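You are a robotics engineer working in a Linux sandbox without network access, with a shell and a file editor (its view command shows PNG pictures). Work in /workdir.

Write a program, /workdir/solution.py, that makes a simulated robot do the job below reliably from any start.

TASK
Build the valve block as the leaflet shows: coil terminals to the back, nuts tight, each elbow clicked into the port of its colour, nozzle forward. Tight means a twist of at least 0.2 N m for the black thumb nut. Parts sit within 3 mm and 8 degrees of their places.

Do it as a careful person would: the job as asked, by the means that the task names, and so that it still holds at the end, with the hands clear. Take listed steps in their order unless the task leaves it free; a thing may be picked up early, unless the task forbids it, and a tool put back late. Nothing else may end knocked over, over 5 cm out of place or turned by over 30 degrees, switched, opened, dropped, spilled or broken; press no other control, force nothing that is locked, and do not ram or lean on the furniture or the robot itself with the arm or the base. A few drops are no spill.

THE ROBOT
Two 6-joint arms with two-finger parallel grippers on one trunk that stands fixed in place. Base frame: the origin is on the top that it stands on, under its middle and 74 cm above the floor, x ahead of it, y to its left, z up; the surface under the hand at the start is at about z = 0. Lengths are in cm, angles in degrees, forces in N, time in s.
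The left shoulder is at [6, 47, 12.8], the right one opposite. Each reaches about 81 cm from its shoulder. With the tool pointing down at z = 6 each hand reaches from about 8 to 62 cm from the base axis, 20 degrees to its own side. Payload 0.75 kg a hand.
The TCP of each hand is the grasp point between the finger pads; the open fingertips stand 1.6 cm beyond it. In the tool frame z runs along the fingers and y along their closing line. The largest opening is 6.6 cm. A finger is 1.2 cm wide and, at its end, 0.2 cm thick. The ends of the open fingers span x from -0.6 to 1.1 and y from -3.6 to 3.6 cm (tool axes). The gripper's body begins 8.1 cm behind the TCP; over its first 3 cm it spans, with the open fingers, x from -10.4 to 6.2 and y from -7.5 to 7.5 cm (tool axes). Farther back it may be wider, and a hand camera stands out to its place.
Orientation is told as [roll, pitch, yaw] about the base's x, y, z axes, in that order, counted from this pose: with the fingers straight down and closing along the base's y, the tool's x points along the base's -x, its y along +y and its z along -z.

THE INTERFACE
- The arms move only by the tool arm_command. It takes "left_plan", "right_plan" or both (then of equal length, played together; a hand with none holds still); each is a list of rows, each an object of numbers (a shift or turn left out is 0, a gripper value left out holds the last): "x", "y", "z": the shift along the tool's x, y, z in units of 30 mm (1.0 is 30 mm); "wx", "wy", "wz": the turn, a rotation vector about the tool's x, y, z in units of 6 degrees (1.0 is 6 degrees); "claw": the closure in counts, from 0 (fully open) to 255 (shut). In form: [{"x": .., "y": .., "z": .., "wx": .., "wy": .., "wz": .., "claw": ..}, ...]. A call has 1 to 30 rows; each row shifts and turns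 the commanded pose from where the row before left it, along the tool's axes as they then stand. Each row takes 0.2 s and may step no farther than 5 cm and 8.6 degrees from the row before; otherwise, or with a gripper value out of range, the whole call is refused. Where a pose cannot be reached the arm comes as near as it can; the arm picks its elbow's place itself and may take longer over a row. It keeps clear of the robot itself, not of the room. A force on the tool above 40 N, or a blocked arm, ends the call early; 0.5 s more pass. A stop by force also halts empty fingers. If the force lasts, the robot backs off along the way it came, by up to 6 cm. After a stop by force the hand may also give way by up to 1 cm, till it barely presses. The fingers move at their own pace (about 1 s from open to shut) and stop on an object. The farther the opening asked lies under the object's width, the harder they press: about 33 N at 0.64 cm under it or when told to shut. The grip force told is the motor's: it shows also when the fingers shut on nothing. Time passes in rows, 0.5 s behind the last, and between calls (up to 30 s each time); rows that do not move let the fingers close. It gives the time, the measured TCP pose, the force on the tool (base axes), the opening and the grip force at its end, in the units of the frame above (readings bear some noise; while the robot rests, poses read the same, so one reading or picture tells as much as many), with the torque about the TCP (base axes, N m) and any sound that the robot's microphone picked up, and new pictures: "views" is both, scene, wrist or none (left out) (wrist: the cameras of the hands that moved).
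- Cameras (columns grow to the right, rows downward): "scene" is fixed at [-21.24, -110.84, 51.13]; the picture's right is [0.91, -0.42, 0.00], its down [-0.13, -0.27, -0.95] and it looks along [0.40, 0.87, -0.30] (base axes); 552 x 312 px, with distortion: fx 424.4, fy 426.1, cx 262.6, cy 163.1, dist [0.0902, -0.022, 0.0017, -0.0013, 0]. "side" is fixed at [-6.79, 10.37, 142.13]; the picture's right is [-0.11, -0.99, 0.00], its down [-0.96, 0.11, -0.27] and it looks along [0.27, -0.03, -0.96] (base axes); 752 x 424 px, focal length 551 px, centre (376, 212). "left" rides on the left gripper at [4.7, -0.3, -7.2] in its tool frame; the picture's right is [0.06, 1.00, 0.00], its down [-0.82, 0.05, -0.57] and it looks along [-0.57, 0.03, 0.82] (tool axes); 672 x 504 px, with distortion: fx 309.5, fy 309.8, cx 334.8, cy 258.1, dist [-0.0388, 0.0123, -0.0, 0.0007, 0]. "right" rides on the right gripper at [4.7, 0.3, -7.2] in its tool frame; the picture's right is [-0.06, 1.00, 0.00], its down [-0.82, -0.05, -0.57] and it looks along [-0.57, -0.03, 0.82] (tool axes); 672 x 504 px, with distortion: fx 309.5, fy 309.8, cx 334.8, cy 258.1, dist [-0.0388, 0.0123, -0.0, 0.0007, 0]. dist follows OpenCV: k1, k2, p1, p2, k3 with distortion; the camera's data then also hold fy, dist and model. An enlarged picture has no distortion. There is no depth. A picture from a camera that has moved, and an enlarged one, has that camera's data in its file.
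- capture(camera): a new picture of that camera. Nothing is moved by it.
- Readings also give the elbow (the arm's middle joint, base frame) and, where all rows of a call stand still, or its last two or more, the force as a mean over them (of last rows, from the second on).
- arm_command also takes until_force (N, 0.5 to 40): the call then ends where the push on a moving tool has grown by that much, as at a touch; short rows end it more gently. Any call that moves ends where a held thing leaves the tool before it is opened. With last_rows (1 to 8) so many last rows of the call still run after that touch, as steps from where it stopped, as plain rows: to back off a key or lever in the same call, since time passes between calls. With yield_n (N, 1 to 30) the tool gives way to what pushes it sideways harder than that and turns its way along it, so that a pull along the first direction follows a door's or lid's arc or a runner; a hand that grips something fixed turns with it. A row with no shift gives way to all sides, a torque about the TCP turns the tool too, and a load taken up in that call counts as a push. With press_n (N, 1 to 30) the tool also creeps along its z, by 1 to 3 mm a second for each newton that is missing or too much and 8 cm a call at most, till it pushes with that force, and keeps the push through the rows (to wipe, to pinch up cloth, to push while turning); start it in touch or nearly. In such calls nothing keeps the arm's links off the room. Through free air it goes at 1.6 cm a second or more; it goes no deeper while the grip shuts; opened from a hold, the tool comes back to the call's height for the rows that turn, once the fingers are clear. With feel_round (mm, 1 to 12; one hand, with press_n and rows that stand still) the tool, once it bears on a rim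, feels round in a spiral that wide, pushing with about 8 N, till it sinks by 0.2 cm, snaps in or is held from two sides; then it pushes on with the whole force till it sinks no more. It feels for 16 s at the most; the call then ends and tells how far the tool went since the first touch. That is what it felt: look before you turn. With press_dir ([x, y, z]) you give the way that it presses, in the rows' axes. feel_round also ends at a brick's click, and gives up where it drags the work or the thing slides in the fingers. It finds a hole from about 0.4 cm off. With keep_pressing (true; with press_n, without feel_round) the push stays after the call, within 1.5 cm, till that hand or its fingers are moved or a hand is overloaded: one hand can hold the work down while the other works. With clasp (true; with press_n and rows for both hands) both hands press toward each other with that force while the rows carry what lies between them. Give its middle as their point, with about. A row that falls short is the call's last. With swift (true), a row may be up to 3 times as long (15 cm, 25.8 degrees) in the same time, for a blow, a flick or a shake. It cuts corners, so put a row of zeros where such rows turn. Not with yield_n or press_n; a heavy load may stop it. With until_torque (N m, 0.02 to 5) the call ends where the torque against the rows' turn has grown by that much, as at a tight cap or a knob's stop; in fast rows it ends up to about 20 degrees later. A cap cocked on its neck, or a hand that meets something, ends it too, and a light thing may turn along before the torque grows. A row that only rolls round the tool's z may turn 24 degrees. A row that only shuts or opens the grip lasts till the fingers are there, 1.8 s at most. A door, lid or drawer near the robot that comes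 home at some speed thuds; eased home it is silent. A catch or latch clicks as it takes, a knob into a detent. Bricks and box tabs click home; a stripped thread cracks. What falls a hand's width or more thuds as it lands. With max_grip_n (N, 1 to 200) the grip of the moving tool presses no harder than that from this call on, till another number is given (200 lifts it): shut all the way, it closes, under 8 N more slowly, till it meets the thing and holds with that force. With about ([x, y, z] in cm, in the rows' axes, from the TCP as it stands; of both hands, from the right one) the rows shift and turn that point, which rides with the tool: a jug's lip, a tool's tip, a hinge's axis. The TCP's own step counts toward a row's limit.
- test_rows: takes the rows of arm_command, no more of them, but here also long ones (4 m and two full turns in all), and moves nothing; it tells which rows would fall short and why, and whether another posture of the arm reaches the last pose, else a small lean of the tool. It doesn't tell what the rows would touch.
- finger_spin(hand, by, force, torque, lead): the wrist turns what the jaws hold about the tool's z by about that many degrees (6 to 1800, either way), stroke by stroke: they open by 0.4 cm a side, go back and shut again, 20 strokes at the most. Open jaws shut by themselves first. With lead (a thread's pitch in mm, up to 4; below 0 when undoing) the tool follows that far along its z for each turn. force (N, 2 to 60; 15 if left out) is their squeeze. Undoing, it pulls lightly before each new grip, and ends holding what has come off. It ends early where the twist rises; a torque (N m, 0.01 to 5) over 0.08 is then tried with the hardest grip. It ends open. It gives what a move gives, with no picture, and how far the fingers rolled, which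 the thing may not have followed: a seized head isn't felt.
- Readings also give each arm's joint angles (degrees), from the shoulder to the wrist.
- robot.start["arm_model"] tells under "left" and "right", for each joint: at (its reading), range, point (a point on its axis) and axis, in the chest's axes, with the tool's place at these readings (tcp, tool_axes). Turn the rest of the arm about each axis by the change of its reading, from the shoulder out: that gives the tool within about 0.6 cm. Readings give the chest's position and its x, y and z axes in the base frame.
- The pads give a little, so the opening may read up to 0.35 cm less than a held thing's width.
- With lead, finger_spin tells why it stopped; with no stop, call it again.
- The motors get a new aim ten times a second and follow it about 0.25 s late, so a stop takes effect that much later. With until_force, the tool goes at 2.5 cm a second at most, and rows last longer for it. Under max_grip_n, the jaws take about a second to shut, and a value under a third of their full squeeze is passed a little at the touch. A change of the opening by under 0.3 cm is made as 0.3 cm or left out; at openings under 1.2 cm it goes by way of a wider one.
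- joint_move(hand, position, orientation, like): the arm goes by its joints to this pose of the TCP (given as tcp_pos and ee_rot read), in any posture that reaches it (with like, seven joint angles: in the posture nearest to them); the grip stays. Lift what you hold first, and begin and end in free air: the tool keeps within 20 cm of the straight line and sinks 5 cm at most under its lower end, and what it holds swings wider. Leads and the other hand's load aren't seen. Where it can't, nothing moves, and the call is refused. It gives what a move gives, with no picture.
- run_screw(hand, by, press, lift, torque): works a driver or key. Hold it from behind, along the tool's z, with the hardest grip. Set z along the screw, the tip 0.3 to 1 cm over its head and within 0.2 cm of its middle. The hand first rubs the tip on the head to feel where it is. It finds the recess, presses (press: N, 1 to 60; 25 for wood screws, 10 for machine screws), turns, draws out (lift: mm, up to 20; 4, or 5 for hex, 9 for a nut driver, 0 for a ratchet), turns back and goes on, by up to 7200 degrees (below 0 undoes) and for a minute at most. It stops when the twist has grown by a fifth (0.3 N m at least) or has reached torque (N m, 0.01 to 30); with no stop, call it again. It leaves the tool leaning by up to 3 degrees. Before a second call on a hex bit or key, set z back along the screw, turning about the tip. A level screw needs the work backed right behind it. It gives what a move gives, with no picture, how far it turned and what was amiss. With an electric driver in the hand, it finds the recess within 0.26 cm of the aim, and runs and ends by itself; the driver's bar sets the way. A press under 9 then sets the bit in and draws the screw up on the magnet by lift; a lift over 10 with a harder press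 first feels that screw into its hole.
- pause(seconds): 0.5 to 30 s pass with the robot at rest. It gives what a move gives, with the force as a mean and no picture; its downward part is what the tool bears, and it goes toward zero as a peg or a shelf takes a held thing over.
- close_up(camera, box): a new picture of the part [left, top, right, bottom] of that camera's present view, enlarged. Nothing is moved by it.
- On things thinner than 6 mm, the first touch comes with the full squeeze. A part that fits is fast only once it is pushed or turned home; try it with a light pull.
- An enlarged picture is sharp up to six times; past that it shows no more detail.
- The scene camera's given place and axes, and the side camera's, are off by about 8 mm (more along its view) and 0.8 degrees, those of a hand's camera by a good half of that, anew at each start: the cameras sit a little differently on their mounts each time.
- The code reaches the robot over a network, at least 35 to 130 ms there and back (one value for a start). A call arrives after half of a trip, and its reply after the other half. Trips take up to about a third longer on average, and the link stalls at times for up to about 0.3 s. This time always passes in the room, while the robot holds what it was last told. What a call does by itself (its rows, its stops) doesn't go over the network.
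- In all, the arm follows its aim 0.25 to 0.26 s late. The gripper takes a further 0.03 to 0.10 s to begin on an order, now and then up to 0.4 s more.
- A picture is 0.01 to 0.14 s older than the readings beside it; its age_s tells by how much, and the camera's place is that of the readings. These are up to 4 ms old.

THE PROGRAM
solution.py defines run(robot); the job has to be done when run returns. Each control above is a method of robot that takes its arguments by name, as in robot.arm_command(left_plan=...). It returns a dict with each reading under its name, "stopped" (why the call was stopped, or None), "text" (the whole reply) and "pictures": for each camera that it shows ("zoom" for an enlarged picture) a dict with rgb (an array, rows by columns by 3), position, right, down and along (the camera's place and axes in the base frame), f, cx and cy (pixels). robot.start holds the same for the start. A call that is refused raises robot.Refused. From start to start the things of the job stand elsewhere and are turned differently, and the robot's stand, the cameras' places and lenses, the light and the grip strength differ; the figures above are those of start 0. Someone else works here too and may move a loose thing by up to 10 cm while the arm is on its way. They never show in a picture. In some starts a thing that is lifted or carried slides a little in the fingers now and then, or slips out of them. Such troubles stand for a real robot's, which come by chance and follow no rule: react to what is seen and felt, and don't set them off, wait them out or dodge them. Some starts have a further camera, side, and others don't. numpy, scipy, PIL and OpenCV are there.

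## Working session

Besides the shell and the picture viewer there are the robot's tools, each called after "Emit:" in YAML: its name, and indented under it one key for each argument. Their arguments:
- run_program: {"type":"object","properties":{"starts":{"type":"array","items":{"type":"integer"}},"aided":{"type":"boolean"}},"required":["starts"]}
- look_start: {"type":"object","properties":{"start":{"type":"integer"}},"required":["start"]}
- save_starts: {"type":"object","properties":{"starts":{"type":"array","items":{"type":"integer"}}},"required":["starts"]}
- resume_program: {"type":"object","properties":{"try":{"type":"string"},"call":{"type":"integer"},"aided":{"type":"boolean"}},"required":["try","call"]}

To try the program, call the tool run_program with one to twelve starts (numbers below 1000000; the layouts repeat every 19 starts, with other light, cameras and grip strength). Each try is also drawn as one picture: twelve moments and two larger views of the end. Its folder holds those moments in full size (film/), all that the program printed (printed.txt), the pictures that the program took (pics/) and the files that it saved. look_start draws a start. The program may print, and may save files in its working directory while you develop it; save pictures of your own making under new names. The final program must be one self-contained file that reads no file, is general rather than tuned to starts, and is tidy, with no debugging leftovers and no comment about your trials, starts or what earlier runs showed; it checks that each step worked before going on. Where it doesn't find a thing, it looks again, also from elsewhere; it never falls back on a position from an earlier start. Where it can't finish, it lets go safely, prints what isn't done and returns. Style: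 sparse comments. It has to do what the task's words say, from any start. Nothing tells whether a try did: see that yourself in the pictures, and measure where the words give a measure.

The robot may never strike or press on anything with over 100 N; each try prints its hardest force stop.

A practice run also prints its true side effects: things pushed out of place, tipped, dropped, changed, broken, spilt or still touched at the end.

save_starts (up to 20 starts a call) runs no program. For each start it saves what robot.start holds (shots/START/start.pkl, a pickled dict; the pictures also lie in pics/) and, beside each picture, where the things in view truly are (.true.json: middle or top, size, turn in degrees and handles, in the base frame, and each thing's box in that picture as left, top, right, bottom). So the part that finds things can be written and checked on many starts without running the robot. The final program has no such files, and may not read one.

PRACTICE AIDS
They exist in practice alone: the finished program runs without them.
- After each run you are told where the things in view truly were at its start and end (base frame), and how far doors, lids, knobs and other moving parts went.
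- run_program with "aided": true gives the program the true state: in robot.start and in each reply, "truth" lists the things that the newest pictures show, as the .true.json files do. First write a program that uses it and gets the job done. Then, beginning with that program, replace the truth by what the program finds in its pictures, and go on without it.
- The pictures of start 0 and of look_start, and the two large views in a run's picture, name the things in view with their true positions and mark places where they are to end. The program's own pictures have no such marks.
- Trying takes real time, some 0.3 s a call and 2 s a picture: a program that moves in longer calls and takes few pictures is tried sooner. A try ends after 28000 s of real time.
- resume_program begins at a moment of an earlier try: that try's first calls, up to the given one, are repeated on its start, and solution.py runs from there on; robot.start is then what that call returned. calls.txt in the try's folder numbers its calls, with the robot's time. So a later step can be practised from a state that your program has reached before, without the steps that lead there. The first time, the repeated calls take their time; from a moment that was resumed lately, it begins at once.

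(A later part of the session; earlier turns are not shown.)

```bash
cd /workdir/dev; ls -la; wc -l *.py; cat mk.sh
```

```text
total 103120
drwxr-xr-x 2 agent agent     4096 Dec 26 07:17 .
drwxr-xr-x 7 agent agent     4096 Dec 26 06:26 ..
-rw-r--r-- 1 agent agent     4023 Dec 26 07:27 a_geo.py
-rw-r--r-- 1 agent agent     9214 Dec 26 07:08 b2_things.py
-rw-r--r-- 1 agent agent     3540 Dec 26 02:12 b_shape.py
-rw-r--r-- 1 agent agent 49959680 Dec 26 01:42 ba1.pkl
-rw-r--r-- 1 agent agent     2768 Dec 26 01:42 ba1.py
-rw-r--r-- 1 agent agent 48938543 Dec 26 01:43 ba2.pkl
-rw-r--r-- 1 agent agent     3440 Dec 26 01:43 ba2.py
-rw-r--r-- 1 agent agent     2050 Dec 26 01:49 ba3.py
-rw-r--r-- 1 agent agent     4207 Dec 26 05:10 c2_find.py
-rw-r--r-- 1 agent agent    10543 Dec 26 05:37 c_view.py
-rw-r--r-- 1 agent agent    16904 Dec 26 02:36 cal.pkl
-rw-r--r-- 1 agent agent     1209 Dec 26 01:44 cal1.py
-rw-r--r-- 1 agent agent     2204 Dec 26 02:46 d2_ground.py
-rw-r--r-- 1 agent agent    14029 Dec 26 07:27 d_arm.py
-rw-r--r-- 1 agent agent      925 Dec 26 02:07 dbg.py
-rw-r--r-- 1 agent agent     3111 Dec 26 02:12 dims.py
-rw-r--r-- 1 agent agent     2308 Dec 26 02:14 dims2.py
-rw-r--r-- 1 agent agent      937 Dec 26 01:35 e1.py
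-rw-r--r-- 1 agent agent     1017 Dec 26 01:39 e2.py
-rw-r--r-- 1 agent agent     2280 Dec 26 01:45 e3.py
-rw-r--r-- 1 agent agent     2707 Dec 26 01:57 e4.py
-rw-r--r-- 1 agent agent     4091 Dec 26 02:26 e_data.py
-rw-r--r-- 1 agent agent     1232 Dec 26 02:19 e_probe.py
-rw-r--r-- 1 agent agent      207 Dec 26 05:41 ed.py
-rw-r--r-- 1 agent agent     8895 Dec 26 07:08 f_bench.py
-rw-r--r-- 1 agent agent   116555 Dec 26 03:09 found.pkl
-rw-r--r-- 1 agent agent   314641 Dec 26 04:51 found0.pkl
-rw-r--r-- 1 agent agent   315174 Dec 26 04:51 found1.pkl
-rw-r--r-- 1 agent agent   315763 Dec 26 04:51 found10.pkl
-rw-r--r-- 1 agent agent   315958 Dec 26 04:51 found11.pkl
-rw-r--r-- 1 agent agent   314598 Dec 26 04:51 found12.pkl
-rw-r--r-- 1 agent agent   315810 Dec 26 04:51 found13.pkl
-rw-r--r-- 1 agent agent   315241 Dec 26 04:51 found14.pkl
-rw-r--r-- 1 agent agent   315843 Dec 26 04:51 found15.pkl
-rw-r--r-- 1 agent agent   314782 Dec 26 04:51 found16.pkl
-rw-r--r-- 1 agent agent   315955 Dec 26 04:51 found17.pkl
-rw-r--r-- 1 agent agent   314057 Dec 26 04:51 found18.pkl
-rw-r--r-- 1 agent agent   315171 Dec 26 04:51 found2.pkl
-rw-r--r-- 1 agent agent   316149 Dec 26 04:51 found3.pkl
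-rw-r--r-- 1 agent agent   315622 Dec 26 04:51 found4.pkl
-rw-r--r-- 1 agent agent   315763 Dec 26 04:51 found5.pkl
-rw-r--r-- 1 agent agent   316339 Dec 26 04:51 found6.pkl
-rw-r--r-- 1 agent agent   314278 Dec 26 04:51 found7.pkl
-rw-r--r-- 1 agent agent   314638 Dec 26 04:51 found8.pkl
-rw-r--r-- 1 agent agent   315142 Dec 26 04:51 found9.pkl
-rw-r--r-- 1 agent agent     7537 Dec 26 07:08 g_plan.py
-rw-r--r-- 1 agent agent    23879 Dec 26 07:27 h_job.py
-rw-r--r-- 1 agent agent     3070 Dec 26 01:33 kin.py
-rwxr-xr-x 1 agent agent      316 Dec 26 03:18 mk.sh
-rw-r--r-- 1 agent agent     2984 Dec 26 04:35 off.py
-rw-r--r-- 1 agent agent        3 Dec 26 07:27 opt.json
-rw-r--r-- 1 agent agent   161288 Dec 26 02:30 sight.pkl
-rw-r--r-- 1 agent agent     4863 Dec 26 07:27 spy.py
-rw-r--r-- 1 agent agent      677 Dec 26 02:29 t1.py
-rw-r--r-- 1 agent agent      552 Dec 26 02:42 t10.py
-rw-r--r-- 1 agent agent      846 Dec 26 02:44 t11.py
-rw-r--r-- 1 agent agent     1258 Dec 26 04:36 t12.py
-rw-r--r-- 1 agent agent      589 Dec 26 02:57 t13.py
-rw-r--r-- 1 agent agent      728 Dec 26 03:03 t14.py
-rw-r--r-- 1 agent agent     1600 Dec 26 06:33 t15.py
-rw-r--r-- 1 agent agent      655 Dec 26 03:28 t16.py
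-rw-r--r-- 1 agent agent      409 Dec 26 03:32 t17.py
-rw-r--r-- 1 agent agent      332 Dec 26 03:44 t18.py
-rw-r--r-- 1 agent agent      578 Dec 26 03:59 t19.py
-rw-r--r-- 1 agent agent     1071 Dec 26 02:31 t2.py
-rw-r--r-- 1 agent agent      887 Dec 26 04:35 t20.py
-rw-r--r-- 1 agent agent      650 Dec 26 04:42 t21.py
-rw-r--r-- 1 agent agent      783 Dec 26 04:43 t22.py
-rw-r--r-- 1 agent agent     1000 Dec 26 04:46 t23.py
-rw-r--r-- 1 agent agent     1438 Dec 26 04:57 t24.py
-rw-r--r-- 1 agent agent      585 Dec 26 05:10 t25.py
-rw-r--r-- 1 agent agent     1038 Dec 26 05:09 t26.py
-rw-r--r-- 1 agent agent     1042 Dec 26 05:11 t27.py
-rw-r--r-- 1 agent agent     1051 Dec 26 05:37 t28.py
-rw-r--r-- 1 agent agent      619 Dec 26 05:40 t29.py
-rw-r--r-- 1 agent agent      979 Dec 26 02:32 t3.py
-rw-r--r-- 1 agent agent      520 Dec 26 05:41 t30.py
-rw-r--r-- 1 agent agent      686 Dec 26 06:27 t31.py
-rw-r--r-- 1 agent agent      228 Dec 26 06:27 t32.py
-rw-r--r-- 1 agent agent     1146 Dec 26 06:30 t33.py
-rw-r--r-- 1 agent agent     1364 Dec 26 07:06 t34.py
-rw-r--r-- 1 agent agent     1133 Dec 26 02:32 t4.py
-rw-r--r-- 1 agent agent      755 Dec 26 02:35 t5.py
-rw-r--r-- 1 agent agent      572 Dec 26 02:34 t6.py
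-rw-r--r-- 1 agent agent      938 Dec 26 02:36 t7.py
-rw-r--r-- 1 agent agent      536 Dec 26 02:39 t8.py
-rw-r--r-- 1 agent agent     1635 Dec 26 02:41 t9.py
-rw-r--r-- 1 agent agent     2513 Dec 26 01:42 vis0.py
-rw-r--r-- 1 agent agent     1476 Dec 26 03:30 x1.py
-rw-r--r-- 1 agent agent      803 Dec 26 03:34 x2.py
-rw-r--r-- 1 agent agent     1364 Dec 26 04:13 x3.py
-rw-r--r-- 1 agent agent     1418 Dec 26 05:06 x4.py
-rw-r--r-- 1 agent agent      261 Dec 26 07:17 x5.py
   136 a_geo.py
   159 b2_things.py
    82 b_shape.py
    50 ba1.py
    57 ba2.py
    32 ba3.py
    75 c2_find.py
   198 c_view.py
    20 cal1.py
    45 d2_ground.py
   265 d_arm.py
    16 dbg.py
    42 dims.py
    30 dims2.py
    15 e1.py
    19 e2.py
    41 e3.py
    51 e4.py
    79 e_data.py
    22 e_probe.py
     6 ed.py
   155 f_bench.py
   124 g_plan.py
   486 h_job.py
    64 kin.py
    53 off.py
    79 spy.py
    13 t1.py
    14 t10.py
    13 t11.py
    16 t12.py
    10 t13.py
    11 t14.py
    25 t15.py
     9 t16.py
     5 t17.py
     8 t18.py
    11 t19.py
    17 t2.py
    16 t20.py
    10 t21.py
    11 t22.py
    16 t23.py
    17 t24.py
    11 t25.py
    15 t26.py
    16 t27.py
    24 t28.py
    10 t29.py
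    21 t3.py
    11 t30.py
    19 t31.py
     6 t32.py
    14 t33.py
    21 t34.py
    23 t4.py
    17 t5.py
    12 t6.py
    16 t7.py
     8 t8.py
    25 t9.py
    43 vis0.py
    27 x1.py
    18 x2.py
    37 x3.py
    25 x4.py
     8 x5.py
  3050 total
#!/bin/bash
# usage: mk.sh '{"steps":2,"resume":"/workdir/runs/X/cpN.pkl"}'
cd /workdir/dev; echo "${1:-{\}}" > opt.json; cat a_geo.py b_shape.py b2_things.py c_view.py c2_find.py d_arm.py d2_ground.py f_bench.py g_plan.py h_job.py $2 spy.py > ../solution.py; cd ..; python3 -c "import solution"; rm -rf __pycache__
```

```bash
cd /workdir/dev; cat h_job.py
```

```text
# ---------------------------------------------------------------- the job

SURVEY = [(22, 14, 0, 0), (38, 22, 0, 0), (48, 38, 0, 0), (27, 40, 0, 0), (14, 30, 0, 15), (9, 16, -5, 25)]
ASPECTS = [(0, 0, 0, 20), (35, -15, 0, 17), (-40, 10, 15, 17), (-85, 0, 0, 19), (0, -25, -15, 16), (-20, -10, 30, 18)]
LOOKS = np.array([rz(yaw) @ ry(pitch) @ rx(roll) @ DOWN for yaw in range(-180, 180, 20)
                  for pitch in range(-30, 46, 15) for roll in range(-30, 31, 15)])


class Job:
    def __init__(self, robot):
        self.robot, self.clicked = robot, set()
        self.arms = [Arm(robot, side, self.clicked) for side in ('left', 'right')]
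        self.bench = Bench([arm.chain.shoulder for arm in self.arms])
        self.ground, self.tried, self.tight, self.trouble = Ground([], 24), [], 0, None
        self.used = []

    def park(self, arm):
        goal = tool((24, 38 * arm.sign, 28))
        if norm((arm.pose - goal)[:3, 3]) > 4:
            arm.travel(goal, self.ground, WIDE)

    def use(self, arm):
        self.park(self.arms[arm is self.arms[0]])
        return arm

    def survey(self):
        views = []
        for arm in self.arms:
            for x, y, yaw, pitch in SURVEY:
                self.use(arm).travel(tool((x, y * arm.sign, 28), yaw * arm.sign, pitch), self.ground, WIDE)
                views.append(arm.look())
        return views

    def calibrate(self, views):
        for view in views:
            self.bench.sight_block(view)
        for arm in self.arms:
            if arm.sightings:
                self.bench.block = arm.calibrate(self.bench.block, arm is self.arms[0])

    def circle_block(self, arm):
        """Looks at the block from several sides."""
        target = at(self.bench.block, (-1, 2 * arm.sign, TOP))
        sideways = rz(heading(target - arm.chain.shoulder))[:, 1]
        for yaw, pitch, roll, distance in ASPECTS:
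            R = np.array([rot(-lean * sideways) @ rz(yaw * arm.sign) @ ry(k * pitch) @ rx(k * roll * arm.sign) @ DOWN
                          for k in (1, 0.6, 0.2) for lean in (0, 8, 16, 24)])
            poses = frame(target - R @ at(arm.mount, (0, -0.35 * distance, distance)), R)
            for pose in poses[np.isfinite(arm.strain(poses)) & self.ground.free(poses, WIDE)][:1]:
                self.use(arm).travel(pose, self.ground, WIDE)
                yield arm.look()

    def prepare(self):
        """Finds the block, calibrates both arms on it and maps the bench."""
        for arm in self.arms:
            arm.move(arm.within_reach(raised(arm.pose, max(28 - arm.pose[2, 3], 0.1))))
        views = self.survey()
        for view in views:
            if self.bench.block is None:
                self.bench.find_block(find_rings(view))
        if self.bench.block is None:
            raise Trouble('the manifold is not in sight')
        self.calibrate(views)
        self.bench.chart([view.arm.register(view) for view in views])
        self.ground = self.bench.ground(floor=4)
        for arm in self.arms:
            for view in self.circle_block(arm):
                self.calibrate([view])
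                views.append(view)
            arm.sight_fingers([view for view in views if view.arm is arm][2:5])
        self.bench.chart([view.arm.register(view) for view in views])
        self.bench.update(views)
        self.ground = self.bench.ground(floor=3)

    def view(self, point, distance=17):
        """A picture down on a point, from the arm that gets there best."""
        options = []
        for arm in self.arms:
            ray = at(arm.mount, (0, -0.25 * distance, distance))
            poses = frame(point - LOOKS @ ray, LOOKS)
            slant = 1 + (LOOKS @ (ray - arm.mount[:3, 3]))[:, 2] / distance
            cost = arm.strain(poses) + 10 * slant + np.abs(arm.joints(poses)[0] - arm.q).max(1) / 150
            cost += 0.08 * (norm(point - arm.chain.shoulder) + np.where(self.ground.free(poses, WIDE), 0, np.inf))
            options += zip(cost, itertools.repeat(arm), poses)
        for cost, arm, pose in sorted(options, key=lambda option: option[0])[:60:3]:
            if np.isfinite(cost) and self.use(arm).travel(pose, self.ground, WIDE):
                return arm.look()
        raise Trouble('no view of the point %s' % point.round())

    def inspect(self, thing):
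        """The part as a near look shows it, or None if it is not there."""
        self.bench.loose.remove(thing)
        if thing.left and thing.left[0].depth and self.confirm(None, thing.kind, *thing.left):
            return None
        view, kind = self.view(thing.middle), thing.kind
        self.bench.update([view], thing.middle, 6 + kind.radius)
        near = [other for other in self.bench.loose if other.kind is kind and norm(other.middle - thing.middle) < 3]
        if not near:
            note('gone', kind.name, thing.middle); show(view)
            self.bench.update([self.view(thing.middle, 28)], thing.middle, 14)
            return None
        thing, tried = near[0], []
        view = view.arm.look(thing.middle, np.clip(11 / kind.radius, 1, 4))
        for score, guess in thing.guesses:
            if len(tried) < 5 + 4 * self.bench.tumbled and all(norm(offset(guess, other)[3:]) > 40 for _, other in tried):
                tried.append((score, guess))
        fits = [(score, Fit([view], kind.shape, guess, [0.5, 0.5, 0.1, 0.3, 0.3, 10], 0.4)) for score, guess in tried]
        _, best = max(fits, key=lambda pair: 2 * pair[0] + pair[1].score + kind.whiteness(view, pair[1].pose))
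        note('inspect', kind.name, thing.middle, ' '.join('%.2f/%.2f/%.1f' % (s, f.score, kind.whiteness(view, f.pose)) for s, f in fits), best.moved); show(view, (kind.shape, best.pose))
        if best.score < 0.25:
            self.bench.loose.remove(thing)
            return None
        thing.pose = best.pose
        return thing

    def next_part(self, kind):
        def promise(thing):
            return thing.score - 0.2 * sum(norm(thing.middle - spot) < 2 for other, spot in self.tried if other is kind)

        surveys = 0
        for _ in range(10):
            things = [thing for thing in self.bench.loose if thing.kind is kind and promise(thing) > 0.4 - 0.3 * surveys]
            if things:
                thing = max(things, key=promise)
                thing = thing if thing.sure else self.inspect(thing)
                if thing:
                    self.tried.append((kind, thing.middle))
                    thing.sure = False
                    return thing
            elif surveys < 2:
                surveys, self.bench.tumbled = surveys + 1, True
                self.bench.update(self.survey())
        raise Trouble('no %s is in sight' % kind.name)

    def pick(self, plan):
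        thing, kind = plan.thing, plan.kind
        for arm, pose, grasp in plan.grasps():
            goal = pose @ grasp.hand
            opening = min(grasp.width + np.array([1.8, 1.4, 1]), key=lambda w: plan.ground.cramp(goal[None], w)[0])
            if self.use(arm).travel(goal @ BACK, self.ground, opening, [goal]):
                break
        self.used.append((arm, grasp))
        arm.part = kind
        note('pick', arm.side, 'cost', plan.cost, 'tilt', np.degrees(np.arccos(-goal[2, 2])), 'width', grasp.width, opening, grasp.lifts, grasp.square)
        view = arm.look(at(pose, kind.middle), np.clip(6 / kind.radius, 1, 4))
        fit = Fit([view], kind.shape, pose, [0.4, 0.4, 0.1, 0.3, 0.3, 5], 0.6)
        note('hover', fit.score, fit.moved); show(view, (kind.shape, fit.pose))
        if fit.score < 0.3:
            raise Trouble('the %s is not where it was' % kind.name)
        goal = raised(fit.pose @ grasp.hand, 0 if grasp.square else -0.15)
        near = goal @ frame((0, 0, at(grasp.hold, kind.points)[:, 2].min().clip(0, TIP) - TIP - 0.3))
        arm.move(near)
        arm.settle(near, 0.15, 0.25, 1.5, 3, PAD)
        arm.move(goal, 0.3)
        arm.settle(goal, 0.2, 0.15, 1.5, 2, PAD)
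        if arm.force[2] > 7:
            arm.push(3)
        miss = offset(goal, arm.pose)
        arm.grip(0)
        note('gripped', miss, arm.opening, grasp.width, arm.force)
        if arm.reply['stopped'] or not -0.4 < arm.opening - grasp.width < 0.2:
            arm.grip(opening)
            arm.move(arm.pose @ BACK)
            raise Trouble('the fingers did not get the %s' % kind.name)
        self.bench.loose.remove(thing)
        arm.load = Grasp(kind, grasp.hand @ twist(miss * (1, 0, 1, 0, 1, 0)), grasp.width, 0, grasp.lifts, grasp.square)
        arm.trail = [thing.middle]
        return arm

    def lift(self, arm, plan):
        """Raises the part. Where it binds in a hole, it is rubbed loose."""
        goal = arm.within_reach(raised(arm.pose, 3))
        for _ in range(3):
            if arm.move(goal, until_force=20):
                return
            arm.check_grip()
            note('BINDS', arm.force)
            arm.push(-4)
            arm.stir(PAD, 0.2, 3)
        arm.push(0)
        arm.release(plan.ground)
        raise Trouble('the %s is stuck' % plan.kind.name)

    def drag(self, arm, plan):
        _, pose = next(plan.destinations(arm))
        note('drag', offset(plan.thing.pose, pose))
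        arm.move(raised(pose @ arm.load.hand, 0.2), 0.3)
        arm.check_grip()
        arm.release(plan.ground)
        arm.trail = []
        self.bench.loose.append(Thing(plan.kind, pose))

    def sight_load(self, arm):
        """Finds how the part lies between the fingers."""
        arm.check_grip()
        kind, hold = arm.load.kind, arm.load.hold
        view = arm.look(at(arm.pose @ hold, kind.middle), np.clip(5 / kind.radius, 1, 4))
        if kind in ELBOWS.values():
            view.ignore(at(self.bench.block, loop(self.bench.port(kind), 1.3)))
        pads, spread = view.hand @ frame(PAD), [0.3, 0.03, 0.2, 0.5 if arm.load.square else 4, 3, 0.5]
        fit = Fit([view], kind.shape, view.hand @ hold, spread, 0.3, pads)
        if fit.score < 0.5:
            slides = [pads @ frame((x, 0, z), ry(tilt)) @ frame(-PAD) @ hold
                      for x, z in ((0, 0), (0.5, 0.3), (-0.5, -0.3)) for tilt in (0, 12, -12, 25, -25)]
            best = max((Fit([view], kind.shape, T, spread, 0.3, pads) for T in slides), key=lambda fit: fit.score)
            note('slid?', fit.score, best.score, offset(pads, best.pose @ inv(hold) @ frame(PAD)))
            fit = best if best.score > fit.score + 0.1 else fit
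        for _ in range(3):
            if np.abs(fit.moved[:6] / spread).max() > 2:
                fit = Fit([view], kind.shape, fit.pose, spread, 0.3, pads)
        note('in hand', fit.score, fit.moved); show(view, (kind.shape, fit.pose))
        if fit.score > 0.25:
            arm.load.hand = inv(fit.pose) @ view.hand
        arm.trail = [at(arm.pose, PAD)]

    def sight_place(self, view, place, pose):
        """The pose for the part, as this picture shows the block or the rack."""
        if place.fixture is None:
            return pose
        (shape, T), screens, load = place.fixture, view.screens, view.arm.load
        things = self.bench.built + self.bench.loose + ([Thing(load.kind, view.hand @ load.hold)] if load else [])
        view.screens = screens + [(thing.pose, solid) for thing in things for solid in thing.kind.shape.solids]
        fit = Fit([view], shape, T, [0.15, 0.15, 0.1, 0.3, 0.3, 0.5], 0.3, frame(pose[:3, 3]))
        view.screens = screens
        note('target', fit.score, fit.count, fit.moved); show(view, (shape, fit.pose))
        return fit.pose @ inv(T) @ pose if fit.score > 0.4 else pose

    def put(self, arm, plan, seats=True):
        load, kind = arm.load, plan.kind
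        for _ in range(3):
            hand = load.hand
            for place, pose in plan.destinations(arm, seats):
                if arm.travel(raised(pose, place.depth + 1.5) @ hand, self.ground, then=[pose @ hand]):
                    break
            note('put', 'final' if place.final else 'stop', pose[:3, 3], place.depth, place.cost)
            self.sight_load(arm)
            if norm(offset(hand, load.hand)[3:]) < 5:
                break
        self.placing = place, pose
        if place.depth:
            self.thread(arm, place, pose)
        else:
            arm.move(pose @ load.hand)
        self.leave(arm, plan, place, pose)

    def swivel(self, arm, plan):
        """Turns the nozzle of an elbow that is clicked in forward again."""
        seat = plan.seats[0]
        self.placing = seat, seat.pose
        goal = frame((arm.pose @ arm.load.hold)[:3, 3], seat.pose[:3, :3]) @ arm.load.hand
        arm.move(goal, 0.3)
        arm.settle(goal, 0.3, 0.3, 1.5, 2, PAD)
        self.leave(arm, plan, seat, seat.pose)

    def leave(self, arm, plan, place, pose):
        kind = plan.kind
        if place.final and kind in ELBOWS.values():
            self.click(arm)
        if place.depth:
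            arm.push(2)
        arm.release(plan.ground)
        note('released', arm.opening, arm.force)
        self.placing = None
        if not self.confirm(None if kind in self.clicked else arm, kind, place, pose):
            raise Trouble('the %s is not where it was put' % kind.name)
        arm.trail = []

    def sight_left(self, arm, kind, place, pose):
        """By how much a part that was left at a place stands too high and is turned; None if it is not there."""
        for distance in (None, 15) if arm else (15, 19):
            view = self.view(pose[:3, 3], distance) if distance else arm.look(at(pose, kind.middle), 1.5)
            rest = raised(self.sight_place(view, place, pose), -place.drop)
            if kind is PLUNGER and place.final:
                note('plugged', plugged(view, at(rest, (0, 0, 2.65)))); show(view)
                if plugged(view, at(rest, (0, 0, 2.65))):
                    return 0, 0
                continue
            starts = [(dz, 0) for dz in {0, (place.drop + 0.4) * place.final}]
            if place.depth and kind in ELBOWS.values():
                starts += [(0, yaw) for yaw in range(20, 360, 20) if distance]
                view.screens.append((rest, box((-0.6, 0.6), (-0.6, 0.6), (-2, -0.05))))
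            fits = [(Fit([view], kind.shape, rest @ frame((0, 0, dz), rz(yaw)), [0.1, 0.1, 0.3, 1, 1, 10], 0.4,
                         frame(rest[:3, 3])), yaw) for dz, yaw in starts]
            fit, _ = max(fits, key=lambda pair: pair[0].score - 0.1 * (pair[1] > 0))
            note('left', kind.name, fit.score, offset(rest, fit.pose)[[2, 5]], fit.moved, np.array([f.score for f, _ in fits])); show(view, (kind.shape, fit.pose))
            if fit.score > 0.35:
                return offset(rest, fit.pose)[[2, 5]] * (place.final, place.depth > 0)
        return None

    def confirm(self, arm, kind, place, pose):
        """Looks whether the part stands at a place, and notes it as built in or as loose."""
        seen = self.sight_left(arm, kind, place, pose)
        if seen is None:
            return False
        (height, yaw), rest = seen, raised(pose, -place.drop)
        fast = kind in self.clicked and abs(yaw) < 5 if kind in ELBOWS.values() else kind is NUT or height < 0.3
        if place.final and fast:
            self.bench.built.append(Thing(kind, rest))
            self.used.clear()
        else:
            self.bench.loose.append(Thing(kind, rest @ frame((0, 0, height), rz(yaw)), left=(place, pose)))
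        return True

    def thread(self, arm, place, pose):
        """Gets the part into its hole or onto its pin, with a new look for each try."""
        for _ in range(3):
            aim = self.sight_place(arm.look(), place, pose)
            if self.insert(arm, aim @ arm.load.hand, place.depth):
                return
            arm.push(0)
            arm.move(raised(pose, place.depth + 1.5) @ arm.load.hand, 0.3)
            self.sight_load(arm)
        raise Trouble('the %s does not go in' % arm.load.kind.name)

    def insert(self, arm, goal, depth):
        """Lowers the part into or onto its seat. Where it bears on the rim, it is rubbed round till it sinks."""
        def height():
            return at(arm.pose, point)[2] - at(goal, point)[2]

        kind = arm.load.kind
        point = at(arm.load.hold, (0, 0, kind.points[:, 2].min()))
        arm.settle(raised(goal, height()), 0.3, 0.5, 1.5, 1, point)
        arm.move(raised(goal, depth + 0.7), 0.3)
        idle = np.clip(arm.force[2], -1, 4)
        arm.nudge(goal, point, height() - depth - 0.3)
        inside, stalls, log = False, 0, []
        for _ in range(30):
            start, push = height(), (12 if inside else 6) + stalls / 3
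            arm.nudge(goal, point, np.clip((push + idle - arm.force[2]) * arm.give, -0.3, height() + 0.5))
            arm.check_grip()
            log.append('%d: %.1f %.1f %.2f %.1f F%.0f;' % (stalls, *drift(goal, arm.pose, point) * (10, 10, 1), (height() - depth) * 10, arm.force[2] - idle))
            bearing = arm.force[2] - idle > 0.6 * push
            if height() < (min(0.4 + 0.12 * stalls, 0.7) if bearing and kind in ELBOWS.values() else 0.2):
                note('INSERTED', *log, height())
                return True
            if not inside and height() < depth - 0.35:
                inside, goal = True, frame((*drift(goal, arm.pose, point)[:2], 0)) @ goal
            if bearing and height() > start - 0.2:
                stalls += 1
                if stalls > 6:
                    break
                radius = 0.06 * stalls + 0.04
                arm.stir(point, radius, 6 * radius * (kind is BAR))
        note('STUCK', *log)
        return False

    def click(self, arm):
        forces = [14, 20, 25, 29, 32, 34, 36, None, 35, 37]
        while arm.part not in self.clicked:
            if not forces:
                arm.push(0)
                raise Trouble('the %s does not click' % arm.part.name)
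            force = forces.pop(0)
            if force:
                arm.push(force)
            else:
                arm.stir(PAD, 0.1, 2)
            note('push', force, arm.force, arm.pose[:3, 3])

    def tighten(self, seat):
        """Tightens a nut with the arm that reaches it best. The hand leans no more than the reach needs."""
        pads, options = at(seat.pose, (0, 0, NUT_GRIP - NUT_START)), []
        for arm, lean in itertools.product(self.arms, np.arange(0, 9, 0.5)):
            hand = tool(pads, heading(pads - arm.chain.shoulder), -lean) @ frame((0, 0, -PAD[2] - lean / 40))
            options.append((arm.strain(hand) + lean + 20 * max(1.4 - arm.joints(hand)[1], 0), arm, hand))
        _, arm, hand = min(options, key=lambda option: option[0])
        note('tighten', arm.side, np.degrees(np.arccos(-hand[2, 2])), arm.joints(hand)[1])
        if not self.use(arm).travel(hand @ BACK, self.ground, NUT_OPEN):
            raise Trouble('the nut is out of reach')
        tight = self.screw(arm, self.sight_place(arm.look(), seat, hand))
        arm.move(arm.pose @ BACK)
        seen = self.sight_left(arm, NUT, seat, seat.pose)
        if not tight or seen is not None and seen[0] > 0.5:
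            raise Trouble('the nut does not get tight')

    def screw(self, arm, hand):
        """Turns the nut down, stroke by stroke, till it withstands the torque twice."""
        def centred():
            return hand @ frame(R=rz(heading((inv(hand) @ arm.pose)[:, 0])))

        torque, bearing, (first, last) = 0.26, False, arm.limits[5]
        arm.roll(first - arm.q[5], 23)
        arm.move(centred(), 0.3)
        for _ in range(14):
            arm.settle(centred(), 0.2, 0.2, 2, 4, PAD)
            arm.grip(0)
            if abs(arm.opening - NUT.grasps[0].width) > 0.35:
                arm.grip(NUT_OPEN)
                break
            start = arm.q[5]
            arm.roll(*((115, 4) if bearing else (last - start, 12)), until_torque=torque)
            stopped, turned = arm.reply['stopped'] or '', arm.q[5] - start
            note('stroke', turned, arm.torque, arm.opening, (arm.pose - hand)[:3, 3], stopped[30:70])
            arm.push(0)
            arm.grip(NUT_OPEN)
            if bearing and 'torque' in stopped and turned < 45:
                return True
            if stopped and 'torque' not in stopped:
                torque = max(torque - 0.025, 0.21)
            bearing = bool(stopped)
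            arm.settle(raised(centred(), 0.2), 0.4, 0.35, 2, 4, PAD)
            if not arm.roll((0 if bearing else first) - arm.q[5], 23, until_torque=0.25):  # a finger met the bar
                note('BAR', arm.torque, (arm.pose - hand)[:3, 3])
                hand = raised(hand, 0.2)
        return False

    def advance(self, kind):
        """Takes a part to its seat, or to where it can be grasped better."""
        self.placing = None
        self.plan = Plan(self.arms, self.bench, self.next_part(kind), self.used, kind in self.clicked)
        self.ground = self.bench.ground(floor=3)
        arm = self.pick(self.plan)
        if kind in self.clicked:
            self.swivel(arm, self.plan)
        elif arm.load.lifts:
            self.lift(arm, self.plan)
            self.sight_load(arm)
            self.put(arm, self.plan)
        else:
            self.drag(arm, self.plan)

    def recover(self):
        """Puts down what a hand still holds, and looks for what it has lost."""
        for arm in self.arms:
            if arm.holding and arm.load.lifts and arm.load.kind not in self.clicked:
                self.attempt(self.put, arm, self.plan, False)
            if arm.holding:
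                arm.move(raised(arm.pose, min(2 - arm.pose[2, 3], 0.1)), 0.3, until_force=6)
                arm.release(self.plan.ground)
            if arm.trail:
                kind, trail = self.plan.kind, arm.trail + [at(arm.pose, PAD)]
                if arm.load:
                    arm.release(self.plan.ground)
                arm.trail, self.bench.tumbled = [], True
                if self.placing and self.confirm(arm, kind, *self.placing):
                    continue
                for spot in np.linspace(trail[0], trail[-1], int(norm(trail[0] - trail[-1]) / 15 + 1.7)) * (1, 1, 0):
                    self.bench.update([self.view(spot, 26)], spot, 14)

    def attempt(self, step, *arguments):
        try:
            step(*arguments)
        except (Trouble, self.robot.Refused) as trouble:
            note('TROUBLE', trouble)
            self.trouble = trouble
            return False
        return True

    def fit_all(self, kinds):
        tries = dict.fromkeys(kinds, 0)
        while missing := [kind for kind in kinds if self.bench.vacancies(kind)]:
            kind = min(missing, key=lambda kind: tries[kind] // 6)
            if tries[kind] > 8 + 2 * kind.count:
                raise Trouble('gave up on the %s: %s' % (kind.name, self.trouble))
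            tries[kind] += 1
            checkpoint(self, kind.name)
            if not self.attempt(self.advance, kind):
                self.attempt(self.recover)
            self.ground = self.bench.ground(floor=3)

    def build(self):
        for kind in PLUNGER, COIL, BAR, NUT:
            self.fit_all([kind])
        for seat in self.bench.seats(NUT)[self.tight:]:
            checkpoint(self, 'tighten')
            if not any(self.attempt(self.tighten, seat) for _ in range(4)):
                raise self.trouble
            self.tight += 1
        self.fit_all(list(ELBOWS.values()))
        for thing in [thing for thing in self.bench.built[:-1] if thing.kind in self.clicked]:
            self.bench.built.remove(thing)
            self.confirm(None, thing.kind, self.bench.seats(thing.kind)[0], thing.pose)
        self.fit_all(list(ELBOWS.values()))


def run(robot):
    job = resumed(robot)
    if job is None:
        job = Job(robot)
        job.prepare()
    if not job.attempt(job.build):
        note('NOT DONE', job.trouble)
    for arm in job.arms:
        job.attempt(job.park, arm)
```

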